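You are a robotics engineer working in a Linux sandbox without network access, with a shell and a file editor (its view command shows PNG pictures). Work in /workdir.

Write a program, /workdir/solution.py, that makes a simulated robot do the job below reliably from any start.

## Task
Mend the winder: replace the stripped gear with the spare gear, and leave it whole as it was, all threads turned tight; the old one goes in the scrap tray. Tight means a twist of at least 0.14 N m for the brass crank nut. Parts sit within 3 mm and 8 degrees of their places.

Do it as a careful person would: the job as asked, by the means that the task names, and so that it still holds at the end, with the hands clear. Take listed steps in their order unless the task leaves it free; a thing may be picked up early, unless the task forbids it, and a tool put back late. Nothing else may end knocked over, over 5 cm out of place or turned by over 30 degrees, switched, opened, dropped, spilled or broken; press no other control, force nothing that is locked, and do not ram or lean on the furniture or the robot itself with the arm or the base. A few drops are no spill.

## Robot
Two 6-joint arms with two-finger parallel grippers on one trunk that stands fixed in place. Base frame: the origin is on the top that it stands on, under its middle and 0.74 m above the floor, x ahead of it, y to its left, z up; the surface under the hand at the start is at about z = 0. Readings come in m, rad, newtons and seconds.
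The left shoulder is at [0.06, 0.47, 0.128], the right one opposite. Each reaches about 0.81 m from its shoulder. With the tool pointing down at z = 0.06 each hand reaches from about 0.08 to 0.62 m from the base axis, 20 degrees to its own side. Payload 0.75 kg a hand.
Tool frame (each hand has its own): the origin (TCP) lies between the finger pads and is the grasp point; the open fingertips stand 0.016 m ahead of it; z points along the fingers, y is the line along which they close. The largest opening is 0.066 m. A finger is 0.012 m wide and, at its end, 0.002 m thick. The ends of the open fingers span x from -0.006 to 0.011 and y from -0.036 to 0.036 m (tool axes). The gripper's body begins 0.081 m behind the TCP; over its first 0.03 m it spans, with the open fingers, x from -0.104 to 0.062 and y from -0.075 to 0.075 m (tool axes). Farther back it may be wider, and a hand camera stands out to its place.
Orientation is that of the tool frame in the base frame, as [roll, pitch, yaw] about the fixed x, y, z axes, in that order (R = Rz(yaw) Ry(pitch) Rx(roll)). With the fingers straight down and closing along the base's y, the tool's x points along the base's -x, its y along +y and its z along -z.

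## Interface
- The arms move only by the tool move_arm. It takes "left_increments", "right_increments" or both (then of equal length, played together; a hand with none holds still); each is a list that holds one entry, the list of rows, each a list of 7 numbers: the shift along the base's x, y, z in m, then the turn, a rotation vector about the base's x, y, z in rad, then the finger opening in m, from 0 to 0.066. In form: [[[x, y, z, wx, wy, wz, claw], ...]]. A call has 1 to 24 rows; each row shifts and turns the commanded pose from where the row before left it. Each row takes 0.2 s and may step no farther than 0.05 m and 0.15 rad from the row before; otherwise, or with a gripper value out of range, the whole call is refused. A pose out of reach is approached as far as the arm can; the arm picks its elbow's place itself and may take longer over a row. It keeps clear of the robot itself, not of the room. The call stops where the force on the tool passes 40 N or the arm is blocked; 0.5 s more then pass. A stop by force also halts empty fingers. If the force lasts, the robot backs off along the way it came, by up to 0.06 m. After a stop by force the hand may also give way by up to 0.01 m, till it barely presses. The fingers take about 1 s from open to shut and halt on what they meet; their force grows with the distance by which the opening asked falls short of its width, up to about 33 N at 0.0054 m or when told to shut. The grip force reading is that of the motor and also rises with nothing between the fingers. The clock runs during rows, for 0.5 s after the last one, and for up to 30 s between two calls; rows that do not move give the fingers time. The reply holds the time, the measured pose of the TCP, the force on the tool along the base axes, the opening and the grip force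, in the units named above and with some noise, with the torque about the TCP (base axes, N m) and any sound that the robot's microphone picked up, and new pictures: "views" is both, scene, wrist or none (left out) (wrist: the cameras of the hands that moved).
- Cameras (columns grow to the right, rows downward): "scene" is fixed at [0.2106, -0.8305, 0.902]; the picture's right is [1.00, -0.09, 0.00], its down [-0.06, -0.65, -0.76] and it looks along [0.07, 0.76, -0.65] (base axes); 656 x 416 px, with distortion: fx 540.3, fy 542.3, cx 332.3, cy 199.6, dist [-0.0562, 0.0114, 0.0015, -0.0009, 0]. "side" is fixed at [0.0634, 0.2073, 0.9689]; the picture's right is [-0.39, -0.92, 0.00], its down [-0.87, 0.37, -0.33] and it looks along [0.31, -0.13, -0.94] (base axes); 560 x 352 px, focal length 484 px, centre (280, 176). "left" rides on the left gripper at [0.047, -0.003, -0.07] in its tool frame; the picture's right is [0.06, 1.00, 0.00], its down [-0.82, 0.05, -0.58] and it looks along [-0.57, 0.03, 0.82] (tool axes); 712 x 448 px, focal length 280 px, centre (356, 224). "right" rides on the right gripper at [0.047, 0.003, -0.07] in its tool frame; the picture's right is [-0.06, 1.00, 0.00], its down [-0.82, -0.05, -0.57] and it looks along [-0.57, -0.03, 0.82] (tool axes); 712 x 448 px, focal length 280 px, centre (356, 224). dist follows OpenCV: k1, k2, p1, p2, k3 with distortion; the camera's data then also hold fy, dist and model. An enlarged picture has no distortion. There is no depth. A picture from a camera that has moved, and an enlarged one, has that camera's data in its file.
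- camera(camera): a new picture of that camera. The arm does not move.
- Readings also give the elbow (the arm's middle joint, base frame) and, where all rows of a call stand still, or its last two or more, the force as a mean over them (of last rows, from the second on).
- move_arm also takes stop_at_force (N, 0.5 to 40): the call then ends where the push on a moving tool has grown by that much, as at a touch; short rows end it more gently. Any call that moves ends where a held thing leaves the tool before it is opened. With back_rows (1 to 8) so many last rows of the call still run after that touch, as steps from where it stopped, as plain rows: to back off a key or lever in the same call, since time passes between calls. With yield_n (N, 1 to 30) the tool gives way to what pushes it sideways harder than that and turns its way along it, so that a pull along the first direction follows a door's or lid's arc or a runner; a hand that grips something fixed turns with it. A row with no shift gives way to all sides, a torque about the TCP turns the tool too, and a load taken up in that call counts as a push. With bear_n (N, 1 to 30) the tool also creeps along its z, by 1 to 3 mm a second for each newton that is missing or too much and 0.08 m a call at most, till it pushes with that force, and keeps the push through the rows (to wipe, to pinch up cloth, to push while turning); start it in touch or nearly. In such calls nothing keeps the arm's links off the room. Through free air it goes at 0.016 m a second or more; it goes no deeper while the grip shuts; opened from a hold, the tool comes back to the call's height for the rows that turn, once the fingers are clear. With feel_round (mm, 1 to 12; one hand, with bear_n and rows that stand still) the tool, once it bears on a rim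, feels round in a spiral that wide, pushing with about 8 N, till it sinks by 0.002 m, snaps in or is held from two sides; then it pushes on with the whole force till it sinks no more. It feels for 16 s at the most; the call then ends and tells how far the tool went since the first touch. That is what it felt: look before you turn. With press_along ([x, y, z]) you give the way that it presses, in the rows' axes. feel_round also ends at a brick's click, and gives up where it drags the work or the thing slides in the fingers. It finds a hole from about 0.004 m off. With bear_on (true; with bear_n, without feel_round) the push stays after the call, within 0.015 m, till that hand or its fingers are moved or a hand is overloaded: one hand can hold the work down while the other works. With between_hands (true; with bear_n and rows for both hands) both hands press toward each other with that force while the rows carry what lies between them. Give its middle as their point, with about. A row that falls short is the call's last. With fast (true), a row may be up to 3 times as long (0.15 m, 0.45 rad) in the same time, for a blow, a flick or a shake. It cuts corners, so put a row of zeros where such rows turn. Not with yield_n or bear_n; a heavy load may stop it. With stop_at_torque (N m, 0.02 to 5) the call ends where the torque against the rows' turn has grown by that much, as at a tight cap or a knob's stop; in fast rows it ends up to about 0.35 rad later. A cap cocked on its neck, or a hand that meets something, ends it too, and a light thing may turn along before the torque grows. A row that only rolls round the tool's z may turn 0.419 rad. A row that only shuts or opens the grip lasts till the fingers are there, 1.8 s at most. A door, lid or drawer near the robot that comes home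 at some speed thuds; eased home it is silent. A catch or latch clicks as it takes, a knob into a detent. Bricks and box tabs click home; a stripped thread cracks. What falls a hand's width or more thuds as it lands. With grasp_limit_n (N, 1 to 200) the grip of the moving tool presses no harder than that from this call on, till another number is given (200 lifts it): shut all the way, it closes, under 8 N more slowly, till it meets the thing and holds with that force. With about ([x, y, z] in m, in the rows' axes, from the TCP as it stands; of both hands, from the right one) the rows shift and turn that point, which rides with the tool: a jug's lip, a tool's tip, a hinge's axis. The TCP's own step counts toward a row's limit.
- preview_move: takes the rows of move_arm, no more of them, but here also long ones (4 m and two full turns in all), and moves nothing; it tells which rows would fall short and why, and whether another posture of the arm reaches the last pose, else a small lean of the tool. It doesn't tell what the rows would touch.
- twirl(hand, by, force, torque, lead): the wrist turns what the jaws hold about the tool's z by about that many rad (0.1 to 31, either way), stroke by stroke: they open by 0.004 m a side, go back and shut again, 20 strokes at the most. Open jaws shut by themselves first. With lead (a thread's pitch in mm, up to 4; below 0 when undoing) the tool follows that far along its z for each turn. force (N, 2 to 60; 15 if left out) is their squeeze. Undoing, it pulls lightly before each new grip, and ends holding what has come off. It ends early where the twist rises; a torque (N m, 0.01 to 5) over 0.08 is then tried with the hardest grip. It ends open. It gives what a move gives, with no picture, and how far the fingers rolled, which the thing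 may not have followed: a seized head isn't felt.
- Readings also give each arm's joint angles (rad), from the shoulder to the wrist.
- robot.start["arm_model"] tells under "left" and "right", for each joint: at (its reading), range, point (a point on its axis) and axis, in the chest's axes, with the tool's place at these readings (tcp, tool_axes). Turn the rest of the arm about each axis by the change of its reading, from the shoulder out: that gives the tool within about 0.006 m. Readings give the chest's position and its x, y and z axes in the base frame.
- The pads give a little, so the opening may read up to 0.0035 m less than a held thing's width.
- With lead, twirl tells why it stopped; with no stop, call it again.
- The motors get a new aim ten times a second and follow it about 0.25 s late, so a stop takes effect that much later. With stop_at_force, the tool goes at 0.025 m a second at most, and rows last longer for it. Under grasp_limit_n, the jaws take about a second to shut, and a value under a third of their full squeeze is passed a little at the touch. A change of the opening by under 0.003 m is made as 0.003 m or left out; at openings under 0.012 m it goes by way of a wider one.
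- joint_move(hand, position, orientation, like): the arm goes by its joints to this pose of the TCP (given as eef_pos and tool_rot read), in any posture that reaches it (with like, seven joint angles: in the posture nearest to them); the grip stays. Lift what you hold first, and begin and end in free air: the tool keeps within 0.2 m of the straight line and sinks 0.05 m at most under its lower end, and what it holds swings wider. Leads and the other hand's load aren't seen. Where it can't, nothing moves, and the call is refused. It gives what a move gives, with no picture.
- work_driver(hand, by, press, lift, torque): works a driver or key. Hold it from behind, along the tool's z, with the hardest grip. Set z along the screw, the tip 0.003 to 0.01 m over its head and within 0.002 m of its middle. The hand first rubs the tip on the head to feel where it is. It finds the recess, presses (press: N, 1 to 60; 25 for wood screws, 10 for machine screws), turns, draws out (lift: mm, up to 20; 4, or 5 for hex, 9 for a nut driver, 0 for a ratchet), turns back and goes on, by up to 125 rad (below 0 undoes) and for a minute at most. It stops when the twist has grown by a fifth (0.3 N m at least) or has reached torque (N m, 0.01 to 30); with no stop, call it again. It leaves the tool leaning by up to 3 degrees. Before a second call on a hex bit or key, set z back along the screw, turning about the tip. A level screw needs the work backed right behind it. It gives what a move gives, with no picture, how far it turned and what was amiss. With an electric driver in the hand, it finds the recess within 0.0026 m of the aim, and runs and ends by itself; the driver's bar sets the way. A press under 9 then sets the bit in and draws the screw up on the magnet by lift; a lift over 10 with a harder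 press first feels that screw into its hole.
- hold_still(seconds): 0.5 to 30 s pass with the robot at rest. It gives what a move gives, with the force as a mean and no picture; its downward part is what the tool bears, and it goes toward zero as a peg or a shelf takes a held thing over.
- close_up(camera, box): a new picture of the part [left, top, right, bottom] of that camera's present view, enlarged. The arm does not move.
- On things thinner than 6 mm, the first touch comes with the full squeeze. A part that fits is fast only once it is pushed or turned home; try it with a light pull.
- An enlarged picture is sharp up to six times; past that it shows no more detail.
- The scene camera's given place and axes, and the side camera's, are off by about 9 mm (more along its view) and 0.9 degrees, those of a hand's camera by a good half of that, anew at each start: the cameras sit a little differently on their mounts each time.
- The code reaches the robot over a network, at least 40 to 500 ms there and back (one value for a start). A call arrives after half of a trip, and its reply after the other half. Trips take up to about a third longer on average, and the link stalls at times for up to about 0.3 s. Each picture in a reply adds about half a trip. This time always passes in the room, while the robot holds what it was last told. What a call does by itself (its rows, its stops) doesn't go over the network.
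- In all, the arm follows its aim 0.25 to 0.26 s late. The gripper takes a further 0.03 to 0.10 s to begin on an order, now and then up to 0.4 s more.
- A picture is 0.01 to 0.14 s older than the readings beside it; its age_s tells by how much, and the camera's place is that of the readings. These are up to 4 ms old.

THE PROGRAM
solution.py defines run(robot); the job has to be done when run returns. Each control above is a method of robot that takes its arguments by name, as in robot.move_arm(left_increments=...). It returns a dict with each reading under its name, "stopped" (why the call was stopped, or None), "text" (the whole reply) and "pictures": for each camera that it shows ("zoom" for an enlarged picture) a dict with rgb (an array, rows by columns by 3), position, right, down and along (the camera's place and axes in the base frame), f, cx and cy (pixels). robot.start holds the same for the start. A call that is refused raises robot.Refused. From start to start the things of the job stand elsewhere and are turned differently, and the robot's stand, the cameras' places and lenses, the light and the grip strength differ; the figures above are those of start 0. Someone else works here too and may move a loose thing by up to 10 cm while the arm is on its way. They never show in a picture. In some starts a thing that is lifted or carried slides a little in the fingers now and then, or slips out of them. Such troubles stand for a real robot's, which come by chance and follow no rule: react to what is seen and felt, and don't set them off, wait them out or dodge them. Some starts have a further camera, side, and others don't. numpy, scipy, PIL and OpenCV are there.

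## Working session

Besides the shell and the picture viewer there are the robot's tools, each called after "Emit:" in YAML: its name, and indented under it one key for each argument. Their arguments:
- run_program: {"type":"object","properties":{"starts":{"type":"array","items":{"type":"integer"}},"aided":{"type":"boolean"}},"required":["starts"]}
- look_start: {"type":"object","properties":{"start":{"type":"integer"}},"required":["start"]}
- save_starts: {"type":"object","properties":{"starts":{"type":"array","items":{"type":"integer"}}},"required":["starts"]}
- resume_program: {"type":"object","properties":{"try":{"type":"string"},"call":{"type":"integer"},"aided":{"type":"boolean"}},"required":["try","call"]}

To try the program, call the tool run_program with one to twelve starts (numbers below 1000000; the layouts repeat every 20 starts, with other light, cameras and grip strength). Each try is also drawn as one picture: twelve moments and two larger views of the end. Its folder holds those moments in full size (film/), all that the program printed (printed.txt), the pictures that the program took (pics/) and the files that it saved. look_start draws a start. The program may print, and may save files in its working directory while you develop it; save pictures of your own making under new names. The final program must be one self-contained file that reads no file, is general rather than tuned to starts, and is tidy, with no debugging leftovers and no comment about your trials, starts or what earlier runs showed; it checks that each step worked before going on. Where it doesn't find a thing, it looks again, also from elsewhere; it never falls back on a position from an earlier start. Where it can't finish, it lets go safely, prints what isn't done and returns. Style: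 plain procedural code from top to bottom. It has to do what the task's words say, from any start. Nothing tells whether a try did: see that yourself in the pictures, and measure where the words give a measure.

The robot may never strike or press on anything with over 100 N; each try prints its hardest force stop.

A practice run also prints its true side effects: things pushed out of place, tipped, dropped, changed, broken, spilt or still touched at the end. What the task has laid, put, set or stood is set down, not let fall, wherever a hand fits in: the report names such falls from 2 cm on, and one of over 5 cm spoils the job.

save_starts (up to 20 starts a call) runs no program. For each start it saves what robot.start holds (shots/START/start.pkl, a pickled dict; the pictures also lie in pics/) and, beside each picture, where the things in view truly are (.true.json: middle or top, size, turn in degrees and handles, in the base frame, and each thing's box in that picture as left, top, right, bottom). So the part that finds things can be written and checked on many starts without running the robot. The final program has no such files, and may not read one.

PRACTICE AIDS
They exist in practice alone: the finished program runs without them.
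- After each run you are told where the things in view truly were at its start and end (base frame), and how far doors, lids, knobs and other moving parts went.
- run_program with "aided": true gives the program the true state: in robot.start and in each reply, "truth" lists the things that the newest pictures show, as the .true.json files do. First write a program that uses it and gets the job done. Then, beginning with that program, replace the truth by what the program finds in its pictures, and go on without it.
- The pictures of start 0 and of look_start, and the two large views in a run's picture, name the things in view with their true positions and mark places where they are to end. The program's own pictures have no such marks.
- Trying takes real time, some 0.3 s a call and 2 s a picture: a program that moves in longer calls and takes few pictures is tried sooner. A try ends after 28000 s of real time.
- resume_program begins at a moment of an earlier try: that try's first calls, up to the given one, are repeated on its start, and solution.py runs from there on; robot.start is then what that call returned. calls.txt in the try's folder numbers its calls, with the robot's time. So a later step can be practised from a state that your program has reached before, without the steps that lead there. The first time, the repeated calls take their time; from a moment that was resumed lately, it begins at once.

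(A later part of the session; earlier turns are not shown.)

Emit:
run_program:
  starts: [65,66,67,68,69,70,71,72,73,74,75,76]

```text
start 65: the program ran to its end; ended at 1018 s after 581 calls; force stops 0; side effects: none; picture: runs/043_start65/film.png
truly, at the start (base frame, m): wool winder base middle [0.192, 0.092, 0.05], turned -100.0 degrees; large black gear middle [0.183, 0.042, 0.042], turned -100.0 degrees; spare gear middle [0.213, -0.122, 0.013], turned -90.0 degrees; red gear cover middle [0.189, 0.078, 0.033], turned -100.0 degrees; white winding cone middle [0.199, 0.135, 0.097], turned -100.0 degrees; red crank middle [0.18, 0.027, 0.071], turned -100.0 degrees; brass crank nut middle [0.183, 0.042, 0.076], turned -100.0 degrees; winder scrap top [0.412, -0.123, 0.004], turned -81.0 degrees; yellow spares tray middle [0.213, -0.122, 0.007], turned -90.0 degrees; scrap tray middle [0.412, -0.123, 0.013], turned -81.0 degrees; wool winder leaflet middle [0.606, 0.118, 0.133], turned -90.0 degrees; blue tray middle [0.322, 0.426, 0.007], turned -94.0 degrees; yellow corner tile middle [0.01, 0.11, 0.012], turned -91.0 degrees; red point tile middle [0.01, 0.31, 0.012], turned 131.0 degrees
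truly, at the end (base frame, m): wool winder base middle [0.19, 0.093, 0.05], turned -101.0 degrees; large black gear middle [0.18, 0.043, 0.042], turned -100.0 degrees; spare gear middle [0.191, 0.1, 0.024], turned 170.0 degrees; red gear cover middle [0.187, 0.079, 0.033], turned -101.0 degrees; white winding cone middle [0.198, 0.135, 0.097], turned -100.0 degrees; red crank middle [0.178, 0.028, 0.071], turned -100.0 degrees; brass crank nut middle [0.181, 0.044, 0.076], turned 55.0 degrees; stripped gear middle [0.415, -0.123, 0.012], turned 40.0 degrees; winder scrap top [0.412, -0.123, 0.004], turned -81.0 degrees; yellow t-shirt middle [0.3, -0.43, 0.04], its own corners (two of the hem, then the upper outer ends) [[0.287, -0.46, 0.012], [0.296, -0.402, 0.007], [0.271, -0.344, 0.006], [0.354, -0.48, 0.006]], the middle of its top edge [0.304, -0.387, 0.051], 17% lying open; blue tray middle [0.323, 0.426, 0.007], turned -94.0 degrees; cream sewing basket middle [0.402, -0.422, 0.028], turned -90.0 degrees; pink t-shirt middle [0.503, -0.425, 0.037], its own corners (two of the hem, then the upper outer ends) [[0.459, -0.426, 0.006], [0.504, -0.439, 0.006], [0.553, -0.503, 0.006], [0.495, -0.322, 0.009]], the middle of its top edge [0.553, -0.396, 0.007], 20% lying open; red point tile middle [0.01, 0.31, 0.012], turned 131.0 degrees; yellow spares tray middle [0.213, -0.122, 0.007], turned -90.0 degrees; scrap tray middle [0.412, -0.123, 0.013], turned -81.0 degrees
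The nut has withstood a twist of 0.24 N m.
The winder is mended, and the stripped gear is in the scrap tray.

start 66: the program ran to its end; ended at 1191 s after 611 calls; force stops 0; side effects: none; picture: runs/043_start66/film.png
truly, at the start (base frame, m): wool winder base middle [0.37, 0.087, 0.05], turned -131.0 degrees; large black gear middle [0.336, 0.05, 0.042], turned -131.0 degrees; spare gear middle [0.239, -0.129, 0.013], turned -72.0 degrees; red gear cover middle [0.36, 0.077, 0.033], turned -131.0 degrees; white winding cone middle [0.399, 0.12, 0.097], turned -131.0 degrees; red crank middle [0.326, 0.038, 0.071], turned -131.0 degrees; brass crank nut middle [0.337, 0.05, 0.076], turned -131.0 degrees; winder scrap top [0.425, -0.115, 0.004], turned -99.0 degrees; scrap tray middle [0.425, -0.115, 0.013], turned -99.0 degrees; yellow spares tray middle [0.239, -0.129, 0.007], turned -72.0 degrees; wool winder leaflet middle [0.61, 0.13, 0.133], turned -90.0 degrees; blue tray middle [0.326, 0.433, 0.007], turned -104.0 degrees; yellow corner tile middle [0.01, 0.11, 0.012], turned -91.0 degrees; red point tile middle [0.01, 0.31, 0.012], turned 131.0 degrees; yellow t-shirt middle [0.3, -0.429, 0.04], its own corners (two of the hem, then the upper outer ends) [[0.287, -0.46, 0.012], [0.297, -0.402, 0.007], [0.271, -0.344, 0.006], [0.354, -0.48, 0.006]], the middle of its top edge [0.304, -0.387, 0.051], 17% lying open; cream sewing basket middle [0.402, -0.422, 0.028], turned -90.0 degrees
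truly, at the end (base frame, m): wool winder base middle [0.37, 0.085, 0.05], turned -130.0 degrees; large black gear middle [0.338, 0.046, 0.042], turned -130.0 degrees; spare gear middle [0.375, 0.091, 0.024], turned -25.0 degrees; red gear cover middle [0.361, 0.073, 0.033], turned -130.0 degrees; white winding cone middle [0.399, 0.118, 0.097], turned -130.0 degrees; red crank middle [0.328, 0.034, 0.071], turned -130.0 degrees; brass crank nut middle [0.338, 0.047, 0.076], turned -152.0 degrees; stripped gear middle [0.425, -0.115, 0.012], turned 20.0 degrees; winder scrap top [0.425, -0.115, 0.004], turned -99.0 degrees; yellow t-shirt middle [0.3, -0.429, 0.04], its own corners (two of the hem, then the upper outer ends) [[0.287, -0.46, 0.012], [0.297, -0.402, 0.007], [0.271, -0.344, 0.006], [0.354, -0.48, 0.006]], the middle of its top edge [0.304, -0.387, 0.051], 17% lying open; blue tray middle [0.326, 0.433, 0.007], turned -104.0 degrees; cream sewing basket middle [0.402, -0.422, 0.028], turned -90.0 degrees; pink t-shirt middle [0.503, -0.425, 0.037], its own corners (two of the hem, then the upper outer ends) [[0.459, -0.425, 0.006], [0.504, -0.438, 0.006], [0.554, -0.502, 0.006], [0.496, -0.322, 0.009]], the middle of its top edge [0.553, -0.396, 0.007], 20% lying open; red point tile middle [0.01, 0.31, 0.012], turned 131.0 degrees; yellow spares tray middle [0.239, -0.129, 0.007], turned -72.0 degrees
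the cover is not where it was; trying again
The nut has withstood a twist of 0.31 N m.
The winder is mended, and the stripped gear is in the scrap tray.

start 67: the program ran to its end; ended at 912 s after 526 calls; force stops 0; side effects: none; picture: runs/043_start67/film.png
truly, at the start (base frame, m): wool winder base middle [0.214, -0.082, 0.05], turned -135.0 degrees; large black gear middle [0.178, -0.117, 0.042], turned -135.0 degrees; spare gear middle [0.237, -0.295, 0.013], turned -98.0 degrees; red gear cover middle [0.204, -0.092, 0.033], turned -135.0 degrees; white winding cone middle [0.245, -0.051, 0.097], turned -135.0 degrees; red crank middle [0.167, -0.128, 0.071], turned -135.0 degrees; brass crank nut middle [0.178, -0.117, 0.076], turned -135.0 degrees; winder scrap top [0.423, -0.324, 0.004], turned -85.0 degrees; yellow spares tray middle [0.237, -0.295, 0.007], turned -98.0 degrees; scrap tray middle [0.423, -0.324, 0.013], turned -85.0 degrees; blue tray middle [0.309, 0.256, 0.007], turned -105.0 degrees; yellow t-shirt middle [0.301, -0.629, 0.04], its own corners (two of the hem, then the upper outer ends) [[0.287, -0.66, 0.012], [0.297, -0.602, 0.007], [0.271, -0.544, 0.006], [0.354, -0.68, 0.006]], the middle of its top edge [0.304, -0.587, 0.051], 17% lying open; cream sewing basket middle [0.402, -0.622, 0.028], turned -90.0 degrees; pink t-shirt middle [0.503, -0.625, 0.037], its own corners (two of the hem, then the upper outer ends) [[0.459, -0.625, 0.006], [0.504, -0.638, 0.006], [0.554, -0.702, 0.006], [0.496, -0.522, 0.009]], the middle of its top edge [0.553, -0.596, 0.007], 20% lying open
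truly, at the end (base frame, m): wool winder base middle [0.213, -0.083, 0.05], turned -135.0 degrees; large black gear middle [0.178, -0.119, 0.042], turned -134.0 degrees; spare gear middle [0.218, -0.078, 0.024], turned -82.0 degrees; red gear cover middle [0.203, -0.093, 0.033], turned -135.0 degrees; white winding cone middle [0.245, -0.052, 0.097], turned -135.0 degrees; red crank middle [0.167, -0.13, 0.071], turned -134.0 degrees; brass crank nut middle [0.178, -0.119, 0.076], turned -46.0 degrees; stripped gear middle [0.424, -0.324, 0.012], turned -145.0 degrees; winder scrap top [0.423, -0.324, 0.004], turned -85.0 degrees; yellow t-shirt middle [0.301, -0.629, 0.04], its own corners (two of the hem, then the upper outer ends) [[0.287, -0.66, 0.012], [0.297, -0.602, 0.007], [0.271, -0.544, 0.006], [0.354, -0.68, 0.006]], the middle of its top edge [0.304, -0.587, 0.051], 17% lying open; yellow spares tray middle [0.237, -0.295, 0.007], turned -98.0 degrees; blue tray middle [0.309, 0.256, 0.007], turned -105.0 degrees; scrap tray middle [0.423, -0.324, 0.013], turned -85.0 degrees; cream sewing basket middle [0.402, -0.622, 0.028], turned -90.0 degrees; pink t-shirt middle [0.503, -0.625, 0.037], its own corners (two of the hem, then the upper outer ends) [[0.459, -0.625, 0.006], [0.504, -0.638, 0.006], [0.554, -0.702, 0.006], [0.496, -0.522, 0.009]], the middle of its top edge [0.553, -0.596, 0.007], 20% lying open
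The nut has withstood a twist of 0.30 N m.
The winder is mended, and the stripped gear is in the scrap tray.

start 68: the program ran to its end; ended at 1014 s after 615 calls; force stops 0; side effects: none; picture: runs/043_start68/film.png
truly, at the start (base frame, m): wool winder base middle [0.229, 0.139, 0.05], turned -114.0 degrees; spare gear middle [0.235, -0.072, 0.013], turned -100.0 degrees; red gear cover middle [0.223, 0.126, 0.033], turned -114.0 degrees; white winding cone middle [0.247, 0.179, 0.097], turned -114.0 degrees; red crank middle [0.202, 0.079, 0.071], turned -114.0 degrees; brass crank nut middle [0.208, 0.093, 0.076], turned -114.0 degrees; winder scrap top [0.417, -0.106, 0.004], turned -119.0 degrees; yellow spares tray middle [0.235, -0.072, 0.007], turned -100.0 degrees; scrap tray middle [0.417, -0.106, 0.013], turned -119.0 degrees; blue tray middle [0.343, 0.404, 0.007], turned -89.0 degrees; wool winder leaflet middle [0.61, 0.13, 0.133], turned -90.0 degrees; yellow corner tile middle [0.01, 0.11, 0.012], turned -91.0 degrees; red point tile middle [0.01, 0.31, 0.012], turned 131.0 degrees
truly, at the end (base frame, m): wool winder base middle [0.227, 0.138, 0.05], turned -115.0 degrees; large black gear middle [0.207, 0.093, 0.042], turned -115.0 degrees; spare gear middle [0.23, 0.145, 0.024], turned 144.0 degrees; red gear cover middle [0.222, 0.125, 0.033], turned -115.0 degrees; white winding cone middle [0.246, 0.178, 0.097], turned -113.0 degrees; red crank middle [0.2, 0.078, 0.071], turned -115.0 degrees; brass crank nut middle [0.206, 0.093, 0.076], turned 100.0 degrees; stripped gear middle [0.417, -0.105, 0.012], turned 1.0 degrees; winder scrap top [0.417, -0.106, 0.004], turned -119.0 degrees; yellow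 t-shirt middle [0.3, -0.429, 0.04], its own corners (two of the hem, then the upper outer ends) [[0.287, -0.46, 0.012], [0.297, -0.402, 0.007], [0.271, -0.344, 0.006], [0.354, -0.48, 0.006]], the middle of its top edge [0.304, -0.387, 0.051], 17% lying open; blue tray middle [0.343, 0.404, 0.007], turned -89.0 degrees; cream sewing basket middle [0.402, -0.422, 0.028], turned -90.0 degrees; pink t-shirt middle [0.503, -0.425, 0.037], its own corners (two of the hem, then the upper outer ends) [[0.459, -0.425, 0.006], [0.504, -0.438, 0.006], [0.554, -0.502, 0.006], [0.496, -0.322, 0.009]], the middle of its top edge [0.553, -0.396, 0.007], 20% lying open; red point tile middle [0.01, 0.31, 0.012], turned 131.0 degrees
the crank has swung in the fingers; trying again
the crank lay askew in the fingers; trying again
The nut has withstood a twist of 0.24 N m.
The winder is mended, and the stripped gear is in the scrap tray.

start 69: the program ran to its end; ended at 1146 s after 655 calls; force stops 0; side effects: none; picture: runs/043_start69/film.png
truly, at the start (base frame, m): wool winder base middle [0.372, 0.129, 0.05], turned -78.0 degrees; large black gear middle [0.383, 0.08, 0.042], turned -78.0 degrees; spare gear middle [0.231, -0.1, 0.013], turned -128.0 degrees; red gear cover middle [0.375, 0.115, 0.033], turned -78.0 degrees; white winding cone middle [0.363, 0.172, 0.097], turned -78.0 degrees; red crank middle [0.386, 0.065, 0.071], turned -78.0 degrees; brass crank nut middle [0.383, 0.08, 0.076], turned -78.0 degrees; winder scrap top [0.423, -0.117, 0.004], turned -87.0 degrees; yellow spares tray middle [0.231, -0.1, 0.007], turned -128.0 degrees; scrap tray middle [0.423, -0.117, 0.013], turned -87.0 degrees; wool winder leaflet middle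 [0.595, 0.141, 0.133], turned -88.0 degrees; blue tray middle [0.312, 0.408, 0.007], turned -97.0 degrees; yellow corner tile middle [0.01, 0.11, 0.012], turned -91.0 degrees; red point tile middle [0.01, 0.31, 0.012], turned 131.0 degrees; yellow t-shirt middle [0.3, -0.429, 0.04], its own corners (two of the hem, then the upper outer ends) [[0.287, -0.46, 0.012], [0.297, -0.402, 0.007], [0.271, -0.344, 0.006], [0.354, -0.48, 0.006]], the middle of its top edge [0.304, -0.387, 0.051], 17% lying open
truly, at the end (base frame, m): wool winder base middle [0.371, 0.128, 0.05], turned -78.0 degrees; large black gear middle [0.382, 0.079, 0.042], turned -78.0 degrees; spare gear middle [0.37, 0.135, 0.024], turned 179.0 degrees; red gear cover middle [0.373, 0.115, 0.033], turned -78.0 degrees; white winding cone middle [0.362, 0.17, 0.097], turned -78.0 degrees; red crank middle [0.385, 0.064, 0.071], turned -77.0 degrees; brass crank nut middle [0.381, 0.079, 0.076], turned 114.0 degrees; stripped gear middle [0.425, -0.115, 0.012], turned 34.0 degrees; winder scrap top [0.423, -0.117, 0.004], turned -87.0 degrees; yellow t-shirt middle [0.3, -0.429, 0.04], its own corners (two of the hem, then the upper outer ends) [[0.287, -0.46, 0.012], [0.297, -0.402, 0.007], [0.271, -0.344, 0.006], [0.354, -0.48, 0.006]], the middle of its top edge [0.304, -0.387, 0.051], 17% lying open; blue tray middle [0.312, 0.408, 0.007], turned -97.0 degrees; cream sewing basket middle [0.402, -0.422, 0.028], turned -90.0 degrees; pink t-shirt middle [0.503, -0.425, 0.037], its own corners (two of the hem, then the upper outer ends) [[0.459, -0.425, 0.006], [0.504, -0.438, 0.006], [0.554, -0.502, 0.006], [0.496, -0.322, 0.009]], the middle of its top edge [0.553, -0.396, 0.007], 20% lying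 open; red point tile middle [0.01, 0.31, 0.012], turned 131.0 degrees; yellow spares tray middle [0.231, -0.1, 0.007], turned -128.0 degrees
the cover has swung in the fingers; trying again
the cover lay askew in the fingers; trying again
The nut has withstood a twist of 0.30 N m.
The winder is mended, and the stripped gear is in the scrap tray.

start 70: the program ran to its end; ended at 977 s after 536 calls; force stops 0; side effects: none; picture: runs/043_start70/film.png
truly, at the start (base frame, m): wool winder base middle [0.235, -0.062, 0.05], turned -126.0 degrees; large black gear middle [0.206, -0.102, 0.042], turned -126.0 degrees; spare gear middle [0.245, -0.266, 0.013], turned -81.0 degrees; red gear cover middle [0.227, -0.073, 0.033], turned -126.0 degrees; white winding cone middle [0.261, -0.027, 0.097], turned -126.0 degrees; red crank middle [0.197, -0.115, 0.071], turned -126.0 degrees; brass crank nut middle [0.206, -0.102, 0.076], turned -126.0 degrees; winder scrap top [0.438, -0.337, 0.004], turned -80.0 degrees; scrap tray middle [0.438, -0.337, 0.013], turned -80.0 degrees; yellow spares tray middle [0.245, -0.266, 0.007], turned -81.0 degrees; blue tray middle [0.312, 0.256, 0.007], turned -110.0 degrees; pink t-shirt middle [0.503, -0.625, 0.037], its own corners (two of the hem, then the upper outer ends) [[0.459, -0.625, 0.006], [0.504, -0.638, 0.006], [0.554, -0.702, 0.006], [0.496, -0.522, 0.009]], the middle of its top edge [0.553, -0.596, 0.007], 20% lying open; cream sewing basket middle [0.402, -0.622, 0.028], turned -90.0 degrees; yellow t-shirt middle [0.301, -0.629, 0.04], its own corners (two of the hem, then the upper outer ends) [[0.287, -0.66, 0.012], [0.297, -0.602, 0.007], [0.271, -0.544, 0.006], [0.354, -0.68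, 0.006]], the middle of its top edge [0.304, -0.587, 0.051], 17% lying open; red point tile middle [0.01, 0.11, 0.012], turned 131.0 degrees; wool winder leaflet middle [0.61, -0.07, 0.133], turned -90.0 degrees
truly, at the end (base frame, m): wool winder base middle [0.232, -0.062, 0.05], turned -128.0 degrees; large black gear middle [0.201, -0.101, 0.042], turned -129.0 degrees; spare gear middle [0.236, -0.057, 0.024], turned 2.0 degrees; red gear cover middle [0.223, -0.073, 0.033], turned -128.0 degrees; white winding cone middle [0.259, -0.027, 0.097], turned -129.0 degrees; red crank middle [0.191, -0.114, 0.071], turned -129.0 degrees; brass crank nut middle [0.201, -0.102, 0.076], turned -13.0 degrees; stripped gear middle [0.441, -0.335, 0.012], turned -140.0 degrees; winder scrap top [0.438, -0.336, 0.004], turned -80.0 degrees; yellow t-shirt middle [0.301, -0.629, 0.04], its own corners (two of the hem, then the upper outer ends) [[0.287, -0.66, 0.012], [0.297, -0.602, 0.007], [0.271, -0.544, 0.006], [0.354, -0.68, 0.006]], the middle of its top edge [0.304, -0.587, 0.051], 17% lying open; yellow spares tray middle [0.245, -0.266, 0.007], turned -81.0 degrees; blue tray middle [0.312, 0.256, 0.007], turned -110.0 degrees; scrap tray middle [0.438, -0.336, 0.013], turned -80.0 degrees; cream sewing basket middle [0.402, -0.622, 0.028], turned -90.0 degrees; pink t-shirt middle [0.503, -0.625, 0.037], its own corners (two of the hem, then the upper outer ends) [[0.459, -0.625, 0.006], [0.504, -0.638, 0.006], [0.554, -0.702, 0.006], [0.496, -0.522, 0.009]], the middle of its top edge [0.553, -0.596, 0.007], 20% lying open
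The nut has withstood a twist of 0.22 N m.
The winder is mended, and the stripped gear is in the scrap tray.

start 71: the program ran to its end; ended at 983 s after 590 calls; force stops 0; side effects: none; picture: runs/043_start71/film.png
truly, at the start (base frame, m): wool winder base middle [0.343, 0.083, 0.05], turned -93.0 degrees; large black gear middle [0.341, 0.033, 0.042], turned -93.0 degrees; spare gear middle [0.241, -0.125, 0.013], turned -107.0 degrees; red gear cover middle [0.343, 0.069, 0.033], turned -93.0 degrees; white winding cone middle [0.346, 0.126, 0.097], turned -93.0 degrees; red crank middle [0.34, 0.017, 0.071], turned -93.0 degrees; brass crank nut middle [0.341, 0.033, 0.076], turned -93.0 degrees; winder scrap top [0.429, -0.127, 0.004], turned -87.0 degrees; scrap tray middle [0.429, -0.127, 0.013], turned -87.0 degrees; yellow spares tray middle [0.241, -0.125, 0.007], turned -107.0 degrees; blue tray middle [0.317, 0.423, 0.007], turned -98.0 degrees; wool winder leaflet middle [0.609, 0.147, 0.133], turned -88.0 degrees; yellow t-shirt middle [0.3, -0.43, 0.04], its own corners (two of the hem, then the upper outer ends) [[0.287, -0.46, 0.012], [0.296, -0.402, 0.007], [0.271, -0.344, 0.006], [0.354, -0.48, 0.006]], the middle of its top edge [0.304, -0.387, 0.051], 17% lying open; red point tile middle [0.01, 0.31, 0.012], turned 131.0 degrees; cream sewing basket middle [0.402, -0.422, 0.028], turned -90.0 degrees; pink t-shirt middle [0.503, -0.425, 0.037], its own corners (two of the hem, then the upper outer ends) [[0.459, -0.426, 0.006], [0.504, -0.439, 0.006], [0.553, -0.503, 0.006], [0.495, -0.322, 0.009]], the middle of its top edge [0.553, -0.396, 0.007], 20% lying open
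truly, at the end (base frame, m): wool winder base middle [0.342, 0.082, 0.05], turned -93.0 degrees; large black gear middle [0.339, 0.032, 0.042], turned -93.0 degrees; spare gear middle [0.343, 0.089, 0.024], turned 160.0 degrees; red gear cover middle [0.342, 0.067, 0.033], turned -93.0 degrees; white winding cone middle [0.346, 0.125, 0.097], turned -93.0 degrees; red crank middle [0.339, 0.016, 0.071], turned -93.0 degrees; brass crank nut middle [0.34, 0.032, 0.076], turned 156.0 degrees; stripped gear middle [0.43, -0.127, 0.012], turned 5.0 degrees; winder scrap top [0.429, -0.127, 0.004], turned -87.0 degrees; yellow t-shirt middle [0.3, -0.43, 0.04], its own corners (two of the hem, then the upper outer ends) [[0.287, -0.46, 0.012], [0.296, -0.402, 0.007], [0.271, -0.344, 0.006], [0.354, -0.48, 0.006]], the middle of its top edge [0.304, -0.387, 0.051], 17% lying open; blue tray middle [0.317, 0.423, 0.007], turned -98.0 degrees; cream sewing basket middle [0.402, -0.422, 0.028], turned -90.0 degrees; pink t-shirt middle [0.503, -0.425, 0.037], its own corners (two of the hem, then the upper outer ends) [[0.459, -0.426, 0.006], [0.504, -0.439, 0.006], [0.553, -0.503, 0.006], [0.495, -0.322, 0.009]], the middle of its top edge [0.553, -0.396, 0.007], 20% lying open; red point tile middle [0.01, 0.31, 0.012], turned 131.0 degrees; yellow spares tray middle [0.241, -0.125, 0.007], turned -107.0 degrees
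The nut has withstood a twist of 0.26 N m.
The winder is mended, and the stripped gear is in the scrap tray.

start 72: the program ran to its end; ended at 1313 s after 638 calls; force stops 0; side effects: none; picture: runs/043_start72/film.png
truly, at the start (base frame, m): wool winder base middle [0.321, 0.104, 0.05], turned -96.0 degrees; large black gear middle [0.315, 0.054, 0.042], turned -96.0 degrees; spare gear middle [0.262, -0.132, 0.013], turned -97.0 degrees; red gear cover middle [0.319, 0.09, 0.033], turned -96.0 degrees; white winding cone middle [0.325, 0.147, 0.097], turned -96.0 degrees; red crank middle [0.313, 0.038, 0.071], turned -96.0 degrees; brass crank nut middle [0.315, 0.054, 0.076], turned -96.0 degrees; winder scrap top [0.405, -0.121, 0.004], turned -83.0 degrees; yellow spares tray middle [0.262, -0.132, 0.007], turned -97.0 degrees; scrap tray middle [0.405, -0.121, 0.013], turned -83.0 degrees; wool winder leaflet middle [0.61, 0.126, 0.133], turned -90.0 degrees; blue tray middle [0.329, 0.442, 0.007], turned -81.0 degrees; yellow corner tile middle [0.01, 0.11, 0.012], turned -91.0 degrees; red point tile middle [0.01, 0.31, 0.012], turned 131.0 degrees; yellow t-shirt middle [0.3, -0.429, 0.04], its own corners (two of the hem, then the upper outer ends) [[0.287, -0.46, 0.012], [0.297, -0.402, 0.007], [0.271, -0.344, 0.006], [0.354, -0.48, 0.006]], the middle of its top edge [0.304, -0.387, 0.051], 17% lying open
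truly, at the end (base frame, m): wool winder base middle [0.32, 0.104, 0.05], turned -97.0 degrees; large black gear middle [0.314, 0.054, 0.042], turned -95.0 degrees; spare gear middle [0.321, 0.111, 0.024], turned -14.0 degrees; red gear cover middle [0.318, 0.09, 0.033], turned -96.0 degrees; white winding cone middle [0.324, 0.146, 0.097], turned -99.0 degrees; red crank middle [0.313, 0.038, 0.071], turned -95.0 degrees; brass crank nut middle [0.314, 0.054, 0.076], turned 177.0 degrees; stripped gear middle [0.406, -0.12, 0.012], turned -143.0 degrees; winder scrap top [0.405, -0.121, 0.004], turned -83.0 degrees; yellow t-shirt middle [0.3, -0.429, 0.04], its own corners (two of the hem, then the upper outer ends) [[0.287, -0.46, 0.012], [0.297, -0.402, 0.007], [0.271, -0.344, 0.006], [0.354, -0.48, 0.006]], the middle of its top edge [0.304, -0.387, 0.051], 17% lying open; blue tray middle [0.329, 0.442, 0.007], turned -81.0 degrees; cream sewing basket middle [0.402, -0.422, 0.028], turned -90.0 degrees; pink t-shirt middle [0.503, -0.425, 0.037], its own corners (two of the hem, then the upper outer ends) [[0.459, -0.425, 0.006], [0.504, -0.438, 0.006], [0.554, -0.502, 0.006], [0.496, -0.322, 0.009]], the middle of its top edge [0.553, -0.396, 0.007], 20% lying open; red point tile middle [0.01, 0.31, 0.012], turned 131.0 degrees; yellow spares tray middle [0.262, -0.132, 0.007], turned -97.0 degrees; scrap tray middle [0.405, -0.121, 0.013], turned -83.0 degrees
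The nut has withstood a twist of 0.24 N m.
The winder is mended, and the stripped gear is in the scrap tray.

start 73: the program ran to its end; ended at 1036 s after 573 calls; force stops 0; side effects: none; picture: runs/043_start73/film.png
truly, at the start (base frame, m): wool winder base middle [0.223, 0.1, 0.05], turned -78.0 degrees; large black gear middle [0.233, 0.051, 0.042], turned -78.0 degrees; spare gear middle [0.212, -0.111, 0.013], turned -64.0 degrees; red gear cover middle [0.226, 0.086, 0.033], turned -78.0 degrees; white winding cone middle [0.214, 0.143, 0.097], turned -78.0 degrees; red crank middle [0.236, 0.036, 0.071], turned -78.0 degrees; brass crank nut middle [0.233, 0.051, 0.076], turned -78.0 degrees; winder scrap top [0.426, -0.132, 0.004], turned -78.0 degrees; yellow spares tray middle [0.212, -0.111, 0.007], turned -64.0 degrees; blue tray middle [0.339, 0.419, 0.007], turned -85.0 degrees; scrap tray middle [0.426, -0.132, 0.013], turned -78.0 degrees; wool winder leaflet middle [0.61, 0.13, 0.133], turned -90.0 degrees; yellow corner tile middle [0.01, 0.11, 0.012], turned -91.0 degrees; red point tile middle [0.01, 0.31, 0.012], turned 131.0 degrees; yellow t-shirt middle [0.3, -0.43, 0.04], its own corners (two of the hem, then the upper outer ends) [[0.287, -0.46, 0.012], [0.296, -0.402, 0.007], [0.271, -0.344, 0.006], [0.354, -0.48, 0.006]], the middle of its top edge [0.304, -0.387, 0.051], 17% lying open
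truly, at the end (base frame, m): wool winder base middle [0.223, 0.1, 0.05], turned -78.0 degrees; large black gear middle [0.233, 0.051, 0.042], turned -78.0 degrees; spare gear middle [0.221, 0.107, 0.024], turned -142.0 degrees; red gear cover middle [0.226, 0.087, 0.033], turned -78.0 degrees; white winding cone middle [0.213, 0.142, 0.097], turned -79.0 degrees; red crank middle [0.237, 0.036, 0.071], turned -77.0 degrees; brass crank nut middle [0.233, 0.051, 0.076], turned 124.0 degrees; stripped gear middle [0.428, -0.132, 0.012], turned 43.0 degrees; winder scrap top [0.426, -0.132, 0.004], turned -78.0 degrees; yellow t-shirt middle [0.3, -0.43, 0.04], its own corners (two of the hem, then the upper outer ends) [[0.287, -0.46, 0.012], [0.296, -0.402, 0.007], [0.271, -0.344, 0.006], [0.354, -0.48, 0.006]], the middle of its top edge [0.304, -0.387, 0.051], 17% lying open; blue tray middle [0.339, 0.419, 0.007], turned -85.0 degrees; cream sewing basket middle [0.402, -0.422, 0.028], turned -90.0 degrees; pink t-shirt middle [0.503, -0.425, 0.037], its own corners (two of the hem, then the upper outer ends) [[0.459, -0.426, 0.006], [0.504, -0.439, 0.006], [0.553, -0.503, 0.006], [0.495, -0.322, 0.009]], the middle of its top edge [0.553, -0.396, 0.007], 20% lying open; red point tile middle [0.01, 0.31, 0.012], turned 131.0 degrees; yellow spares tray middle [0.212, -0.111, 0.007], turned -64.0 degrees
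The nut has withstood a twist of 0.32 N m.
The winder is mended, and the stripped gear is in the scrap tray.

start 74: the program ran to its end; ended at 961 s after 549 calls; force stops 0; side effects: none; picture: runs/043_start74/film.png
truly, at the start (base frame, m): wool winder base middle [0.24, 0.133, 0.05], turned -90.0 degrees; large black gear middle [0.24, 0.083, 0.042], turned -90.0 degrees; spare gear middle [0.208, -0.076, 0.013], turned -61.0 degrees; red gear cover middle [0.24, 0.119, 0.033], turned -90.0 degrees; white winding cone middle [0.24, 0.177, 0.097], turned -90.0 degrees; red crank middle [0.24, 0.067, 0.071], turned -90.0 degrees; brass crank nut middle [0.24, 0.083, 0.076], turned -90.0 degrees; winder scrap top [0.415, -0.106, 0.004], turned -105.0 degrees; blue tray middle [0.314, 0.448, 0.007], turned -95.0 degrees; yellow t-shirt middle [0.3, -0.43, 0.04], its own corners (two of the hem, then the upper outer ends) [[0.287, -0.46, 0.012], [0.296, -0.402, 0.007], [0.271, -0.344, 0.006], [0.354, -0.48, 0.006]], the middle of its top edge [0.304, -0.387, 0.051], 17% lying open; cream sewing basket middle [0.402, -0.422, 0.028], turned -90.0 degrees; wool winder leaflet middle [0.607, 0.155, 0.133], turned -90.0 degrees; pink t-shirt middle [0.503, -0.425, 0.037], its own corners (two of the hem, then the upper outer ends) [[0.459, -0.426, 0.006], [0.504, -0.439, 0.006], [0.553, -0.503, 0.006], [0.495, -0.322, 0.009]], the middle of its top edge [0.553, -0.396, 0.007], 20% lying open; red point tile middle [0.01, 0.31, 0.012], turned 131.0 degrees
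truly, at the end (base frame, m): wool winder base middle [0.239, 0.133, 0.05], turned -91.0 degrees; large black gear middle [0.238, 0.083, 0.042], turned -90.0 degrees; spare gear middle [0.239, 0.141, 0.024], turned 28.0 degrees; red gear cover middle [0.239, 0.12, 0.033], turned -91.0 degrees; white winding cone middle [0.24, 0.177, 0.097], turned -91.0 degrees; red crank middle [0.238, 0.067, 0.071], turned -90.0 degrees; brass crank nut middle [0.238, 0.083, 0.076], turned 50.0 degrees; stripped gear middle [0.415, -0.107, 0.012], turned 46.0 degrees; winder scrap top [0.415, -0.106, 0.004], turned -105.0 degrees; yellow t-shirt middle [0.3, -0.43, 0.04], its own corners (two of the hem, then the upper outer ends) [[0.287, -0.46, 0.012], [0.296, -0.402, 0.007], [0.271, -0.344, 0.006], [0.354, -0.48, 0.006]], the middle of its top edge [0.304, -0.387, 0.051], 17% lying open; blue tray middle [0.315, 0.448, 0.007], turned -95.0 degrees; cream sewing basket middle [0.402, -0.422, 0.028], turned -90.0 degrees; pink t-shirt middle [0.503, -0.425, 0.037], its own corners (two of the hem, then the upper outer ends) [[0.459, -0.426, 0.006], [0.504, -0.439, 0.006], [0.553, -0.503, 0.006], [0.495, -0.322, 0.009]], the middle of its top edge [0.553, -0.396, 0.007], 20% lying open; red point tile middle [0.01, 0.31, 0.012], turned 131.0 degrees
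truly, parts that move: pink mailer front wall turns from 90 (shut) to 0 (open) degrees: 0 at the start, 0 to 0 on the way, 0 at the end
The nut has withstood a twist of 0.23 N m.
The winder is mended, and the stripped gear is in the scrap tray.

start 75: the program ran to its end; ended at 1420 s after 699 calls; force stops 0; side effects: none; picture: runs/043_start75/film.png
truly, at the start (base frame, m): wool winder base middle [0.31, -0.099, 0.05], turned -137.0 degrees; large black gear middle [0.274, -0.133, 0.042], turned -137.0 degrees; spare gear middle [0.219, -0.315, 0.013], turned -92.0 degrees; red gear cover middle [0.3, -0.109, 0.033], turned -137.0 degrees; white winding cone middle [0.342, -0.069, 0.097], turned -137.0 degrees; red crank middle [0.262, -0.144, 0.071], turned -137.0 degrees; brass crank nut middle [0.274, -0.133, 0.076], turned -137.0 degrees; winder scrap top [0.443, -0.296, 0.004], turned -92.0 degrees; yellow spares tray middle [0.219, -0.315, 0.007], turned -92.0 degrees; scrap tray middle [0.443, -0.296, 0.013], turned -92.0 degrees; blue tray middle [0.312, 0.252, 0.007], turned -75.0 degrees; wool winder leaflet middle [0.61, -0.07, 0.133], turned -90.0 degrees; yellow corner tile middle [0.01, -0.09, 0.012], turned -91.0 degrees; yellow t-shirt middle [0.301, -0.629, 0.04], its own corners (two of the hem, then the upper outer ends) [[0.287, -0.66, 0.012], [0.297, -0.602, 0.007], [0.271, -0.544, 0.006], [0.354, -0.68, 0.006]], the middle of its top edge [0.304, -0.587, 0.051], 17% lying open
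truly, at the end (base frame, m): wool winder base middle [0.302, -0.107, 0.05], turned -137.0 degrees; large black gear middle [0.266, -0.141, 0.042], turned -136.0 degrees; spare gear middle [0.308, -0.101, 0.024], turned -77.0 degrees; red gear cover middle [0.293, -0.117, 0.033], turned -137.0 degrees; white winding cone middle [0.334, -0.077, 0.097], turned -140.0 degrees; red crank middle [0.255, -0.152, 0.071], turned -136.0 degrees; brass crank nut middle [0.266, -0.141, 0.076], turned -25.0 degrees; stripped gear middle [0.445, -0.293, 0.012], turned 148.0 degrees; winder scrap top [0.445, -0.293, 0.004], turned -92.0 degrees; yellow spares tray middle [0.219, -0.315, 0.007], turned -92.0 degrees; yellow t-shirt middle [0.301, -0.629, 0.04], its own corners (two of the hem, then the upper outer ends) [[0.287, -0.66, 0.012], [0.297, -0.602, 0.007], [0.271, -0.544, 0.006], [0.354, -0.68, 0.006]], the middle of its top edge [0.304, -0.587, 0.051], 17% lying open; blue tray middle [0.312, 0.252, 0.007], turned -75.0 degrees; cream sewing basket middle [0.402, -0.622, 0.028], turned -90.0 degrees; scrap tray middle [0.445, -0.293, 0.013], turned -92.0 degrees; pink t-shirt middle [0.503, -0.625, 0.037], its own corners (two of the hem, then the upper outer ends) [[0.459, -0.625, 0.006], [0.504, -0.638, 0.006], [0.554, -0.702, 0.006], [0.496, -0.522, 0.009]], the middle of its top edge [0.553, -0.596, 0.007], 20% lying open
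the right arm was stopped: stopped in row 6 (right hand): the held thing left the tool; the commanded pose is now the measured one; trying again
something is in the way of the right hand; trying again
the cover is not where it was; trying again
the right arm was stopped: stopped in row 8 (right hand): the held thing left the tool; the commanded pose is now the measured one; trying again
the cover is not where it was; trying again
The nut has withstood a twist of 0.26 N m.
The winder is mended, and the stripped gear is in the scrap tray.

start 76: the program ran to its end; ended at 1084 s after 593 calls; force stops 0; side effects: none; picture: runs/043_start76/film.png
truly, at the start (base frame, m): wool winder base middle [0.391, 0.129, 0.05], turned -126.0 degrees; large black gear middle [0.361, 0.089, 0.042], turned -126.0 degrees; spare gear middle [0.252, -0.135, 0.013], turned -99.0 degrees; red gear cover middle [0.382, 0.118, 0.033], turned -126.0 degrees; white winding cone middle [0.417, 0.165, 0.097], turned -126.0 degrees; red crank middle [0.352, 0.077, 0.071], turned -126.0 degrees; brass crank nut middle [0.361, 0.089, 0.076], turned -126.0 degrees; winder scrap top [0.417, -0.147, 0.004], turned -101.0 degrees; yellow spares tray middle [0.252, -0.135, 0.007], turned -99.0 degrees; scrap tray middle [0.417, -0.147, 0.013], turned -101.0 degrees; blue tray middle [0.315, 0.446, 0.007], turned -96.0 degrees; red point tile middle [0.01, 0.31, 0.012], turned 131.0 degrees; wool winder leaflet middle [0.61, 0.13, 0.133], turned -90.0 degrees; yellow corner tile middle [0.01, 0.11, 0.012], turned -91.0 degrees
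truly, at the end (base frame, m): wool winder base middle [0.389, 0.13, 0.05], turned -128.0 degrees; large black gear middle [0.358, 0.09, 0.042], turned -126.0 degrees; spare gear middle [0.393, 0.136, 0.024], turned -137.0 degrees; red gear cover middle [0.381, 0.118, 0.033], turned -128.0 degrees; white winding cone middle [0.415, 0.164, 0.097], turned -127.0 degrees; red crank middle [0.349, 0.077, 0.071], turned -126.0 degrees; brass crank nut middle [0.358, 0.09, 0.076], turned -14.0 degrees; stripped gear middle [0.419, -0.146, 0.012], turned -41.0 degrees; winder scrap top [0.417, -0.147, 0.004], turned -101.0 degrees; yellow t-shirt middle [0.3, -0.43, 0.04], its own corners (two of the hem, then the upper outer ends) [[0.287, -0.46, 0.012], [0.296, -0.402, 0.007], [0.271, -0.344, 0.006], [0.354, -0.48, 0.006]], the middle of its top edge [0.304, -0.387, 0.051], 17% lying open; blue tray middle [0.315, 0.446, 0.007], turned -96.0 degrees; cream sewing basket middle [0.402, -0.422, 0.028], turned -90.0 degrees; pink t-shirt middle [0.503, -0.425, 0.037], its own corners (two of the hem, then the upper outer ends) [[0.459, -0.426, 0.006], [0.504, -0.439, 0.006], [0.553, -0.503, 0.006], [0.495, -0.322, 0.009]], the middle of its top edge [0.553, -0.396, 0.007], 20% lying open; red point tile middle [0.01, 0.31, 0.012], turned 131.0 degrees; yellow spares tray middle [0.252, -0.135, 0.007], turned -99.0 degrees; scrap tray middle [0.417, -0.147, 0.013], turned -101.0 degrees
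The nut has withstood a twist of 0.28 N m.
The winder is mended, and the stripped gear is in the scrap tray.
```

View /workdir/runs/043_start75/film.png

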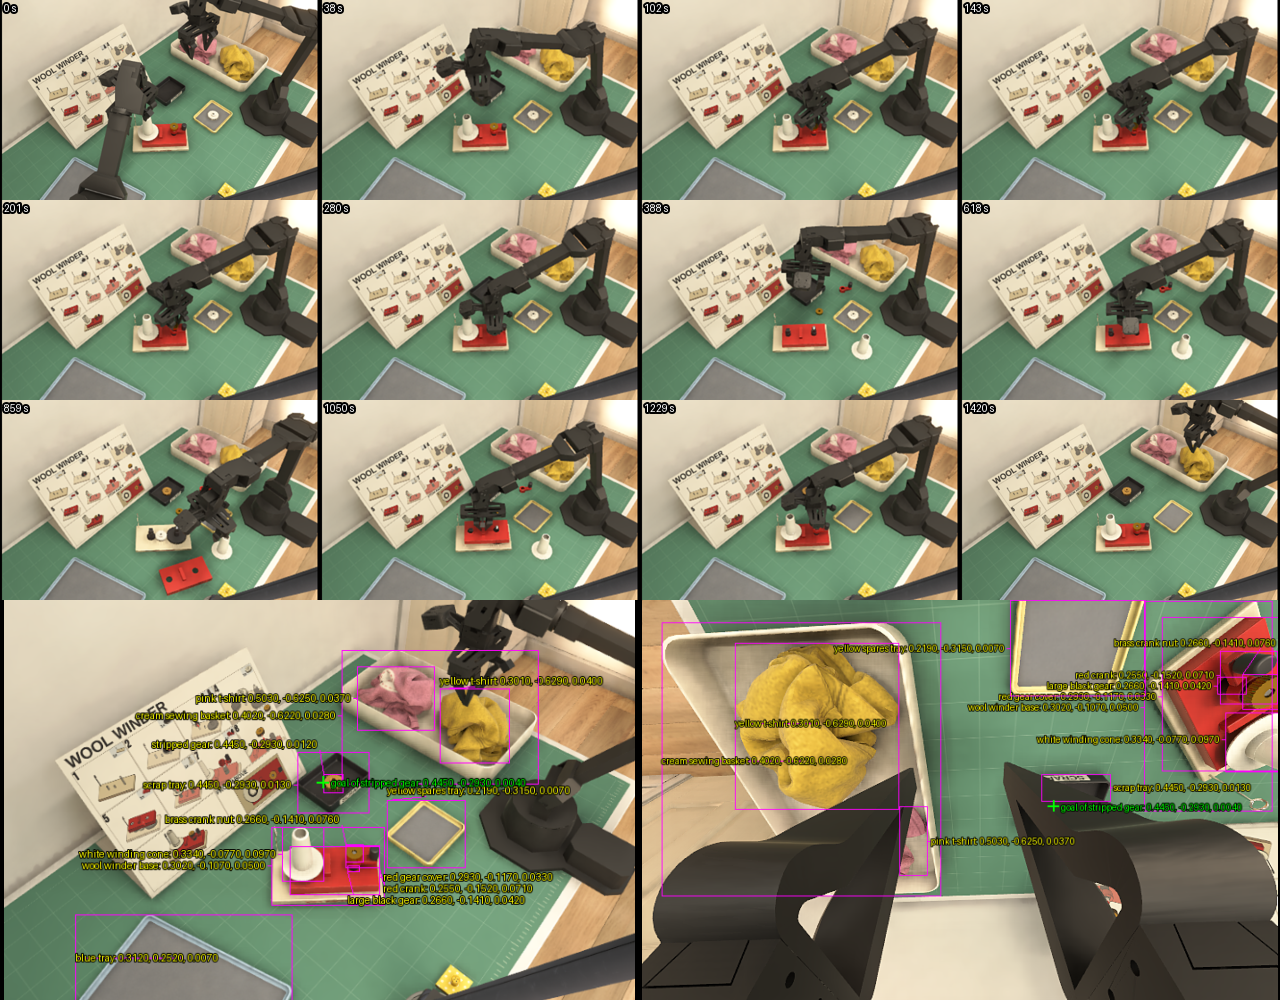

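```bash
cd /workdir; grep -n -i "stopped\|left the tool" runs/043_start75/calls.txt | head; sed -n 1,5p runs/043_start75/calls.txt | cut -c1-200; ls runs/043_start75/pics | grep png | tr '\n' ' ' | cut -c1-4000; cat tmp/pm.py
```

```text
1 3.0 s move_arm
2 4.9 s move_arm
3 6.0 s move_arm
4 9.8 s move_arm
5 11.5 s move_arm
000_left.png 000_right.png 000_scene.png 000_side.png 008_left.png 010_left.png 013_left.png 015_left.png 018_left.png 021_right.png 024_right.png 027_right.png 029_right.png 032_right.png 036_right.png 037_zoom.png 042_right.png 043_zoom.png 052_right.png 053_zoom.png 079_right.png 080_zoom.png 102_right.png 103_zoom.png 127_right.png 128_zoom.png 155_right.png 156_zoom.png 175_right.png 176_zoom.png 180_right.png 181_zoom.png 183_right.png 186_right.png 187_zoom.png 195_right.png 196_zoom.png 204_right.png 205_zoom.png 207_right.png 211_right.png 212_zoom.png 221_right.png 222_zoom.png 226_right.png 227_zoom.png 229_right.png 234_right.png 235_zoom.png 244_right.png 251_right.png 258_right.png 260_right.png 263_right.png 265_right.png 266_zoom.png 268_right.png 269_zoom.png 272_right.png 273_zoom.png 276_right.png 277_zoom.png 279_right.png 280_zoom.png 282_right.png 283_zoom.png 287_right.png 288_zoom.png 290_right.png 291_zoom.png 293_right.png 294_zoom.png 300_left.png 301_zoom.png 303_left.png 304_zoom.png 306_left.png 307_zoom.png 313_right.png 323_right.png 328_right.png 330_right.png 332_right.png 335_right.png 336_zoom.png 338_right.png 339_zoom.png 341_right.png 342_zoom.png 347_right.png 354_right.png 359_right.png 369_right.png 370_zoom.png 379_right.png 380_zoom.png 384_right.png 387_right.png 388_zoom.png 395_right.png 396_zoom.png 398_right.png 399_zoom.png 406_right.png 407_zoom.png 412_right.png 413_zoom.png 422_right.png 423_zoom.png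 426_right.png 427_zoom.png 429_right.png 435_right.png 441_right.png 444_right.png 446_right.png 448_right.png 449_zoom.png 451_right.png 452_zoom.png 454_right.png 455_zoom.png 459_right.png 463_right.png 465_right.png 467_right.png 469_right.png 470_zoom.png 472_right.png 473_zoom.png 475_right.png 476_zoom.png 481_right.png 492_right.png 496_right.png 499_right.png 518_right.png 521_right.png 532_right.png 535_right.png 538_right.png 539_zoom.png 543_right.png 544_zoom.png 550_right.png 551_zoom.png 556_right.png 557_zoom.png 562_right.png 563_zoom.png 566_right.png 567_zoom.png 570_right.png 571_zoom.png 574_right.png 575_zoom.png 583_right.png 584_zoom.png 588_right.png 589_zoom.png 598_right.png 599_zoom.png 602_right.png 603_zoom.png 606_right.png 607_zoom.png 613_right.png 614_zoom.png 618_right.png 619_zoom.png 633_right.png 634_zoom.png 637_right.png 638_zoom.png 640_right.png 641_zoom.png 661_right.png 662_zoom.png 683_right.png 684_zoom.png 704_right.png 705_zoom.png 724_right.png 725_zoom.png 740_right.png 741_zoom.png 
import sys,cv2,json,glob,numpy as np
run,cols,scale=sys.argv[1],int(sys.argv[2]),float(sys.argv[3]); ims=[]
for n in sys.argv[4:]:
    f=glob.glob(f'/workdir/runs/{run}/pics/{int(n):03d}_*.png')[0]; im=cv2.resize(cv2.imread(f),(712,448)); j=json.load(open(f[:-3]+'json'))
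    im=cv2.resize(im,None,fx=scale,fy=scale,interpolation=cv2.INTER_AREA)
    cv2.putText(im,f.split('/')[-1][:-4]+' '+' '.join(f'{x:.2f}' for x in j['position']),(2,12),0,0.45,(255,0,255),1); ims.append(im)
while len(ims)%cols: ims.append(0*ims[0])
cv2.imwrite('/workdir/tmp/m1.png',np.vstack([np.hstack(ims[i:i+cols]) for i in range(0,len(ims),cols)]))
```

```bash
cd /workdir; python3 tmp/pm.py 043_start75 4 0.55 244 251 258 260 263 265 268 272 287 313 323 328 330 335 347 354 359 429 435 441 444 459 463 481
```

```text
(no output)
```

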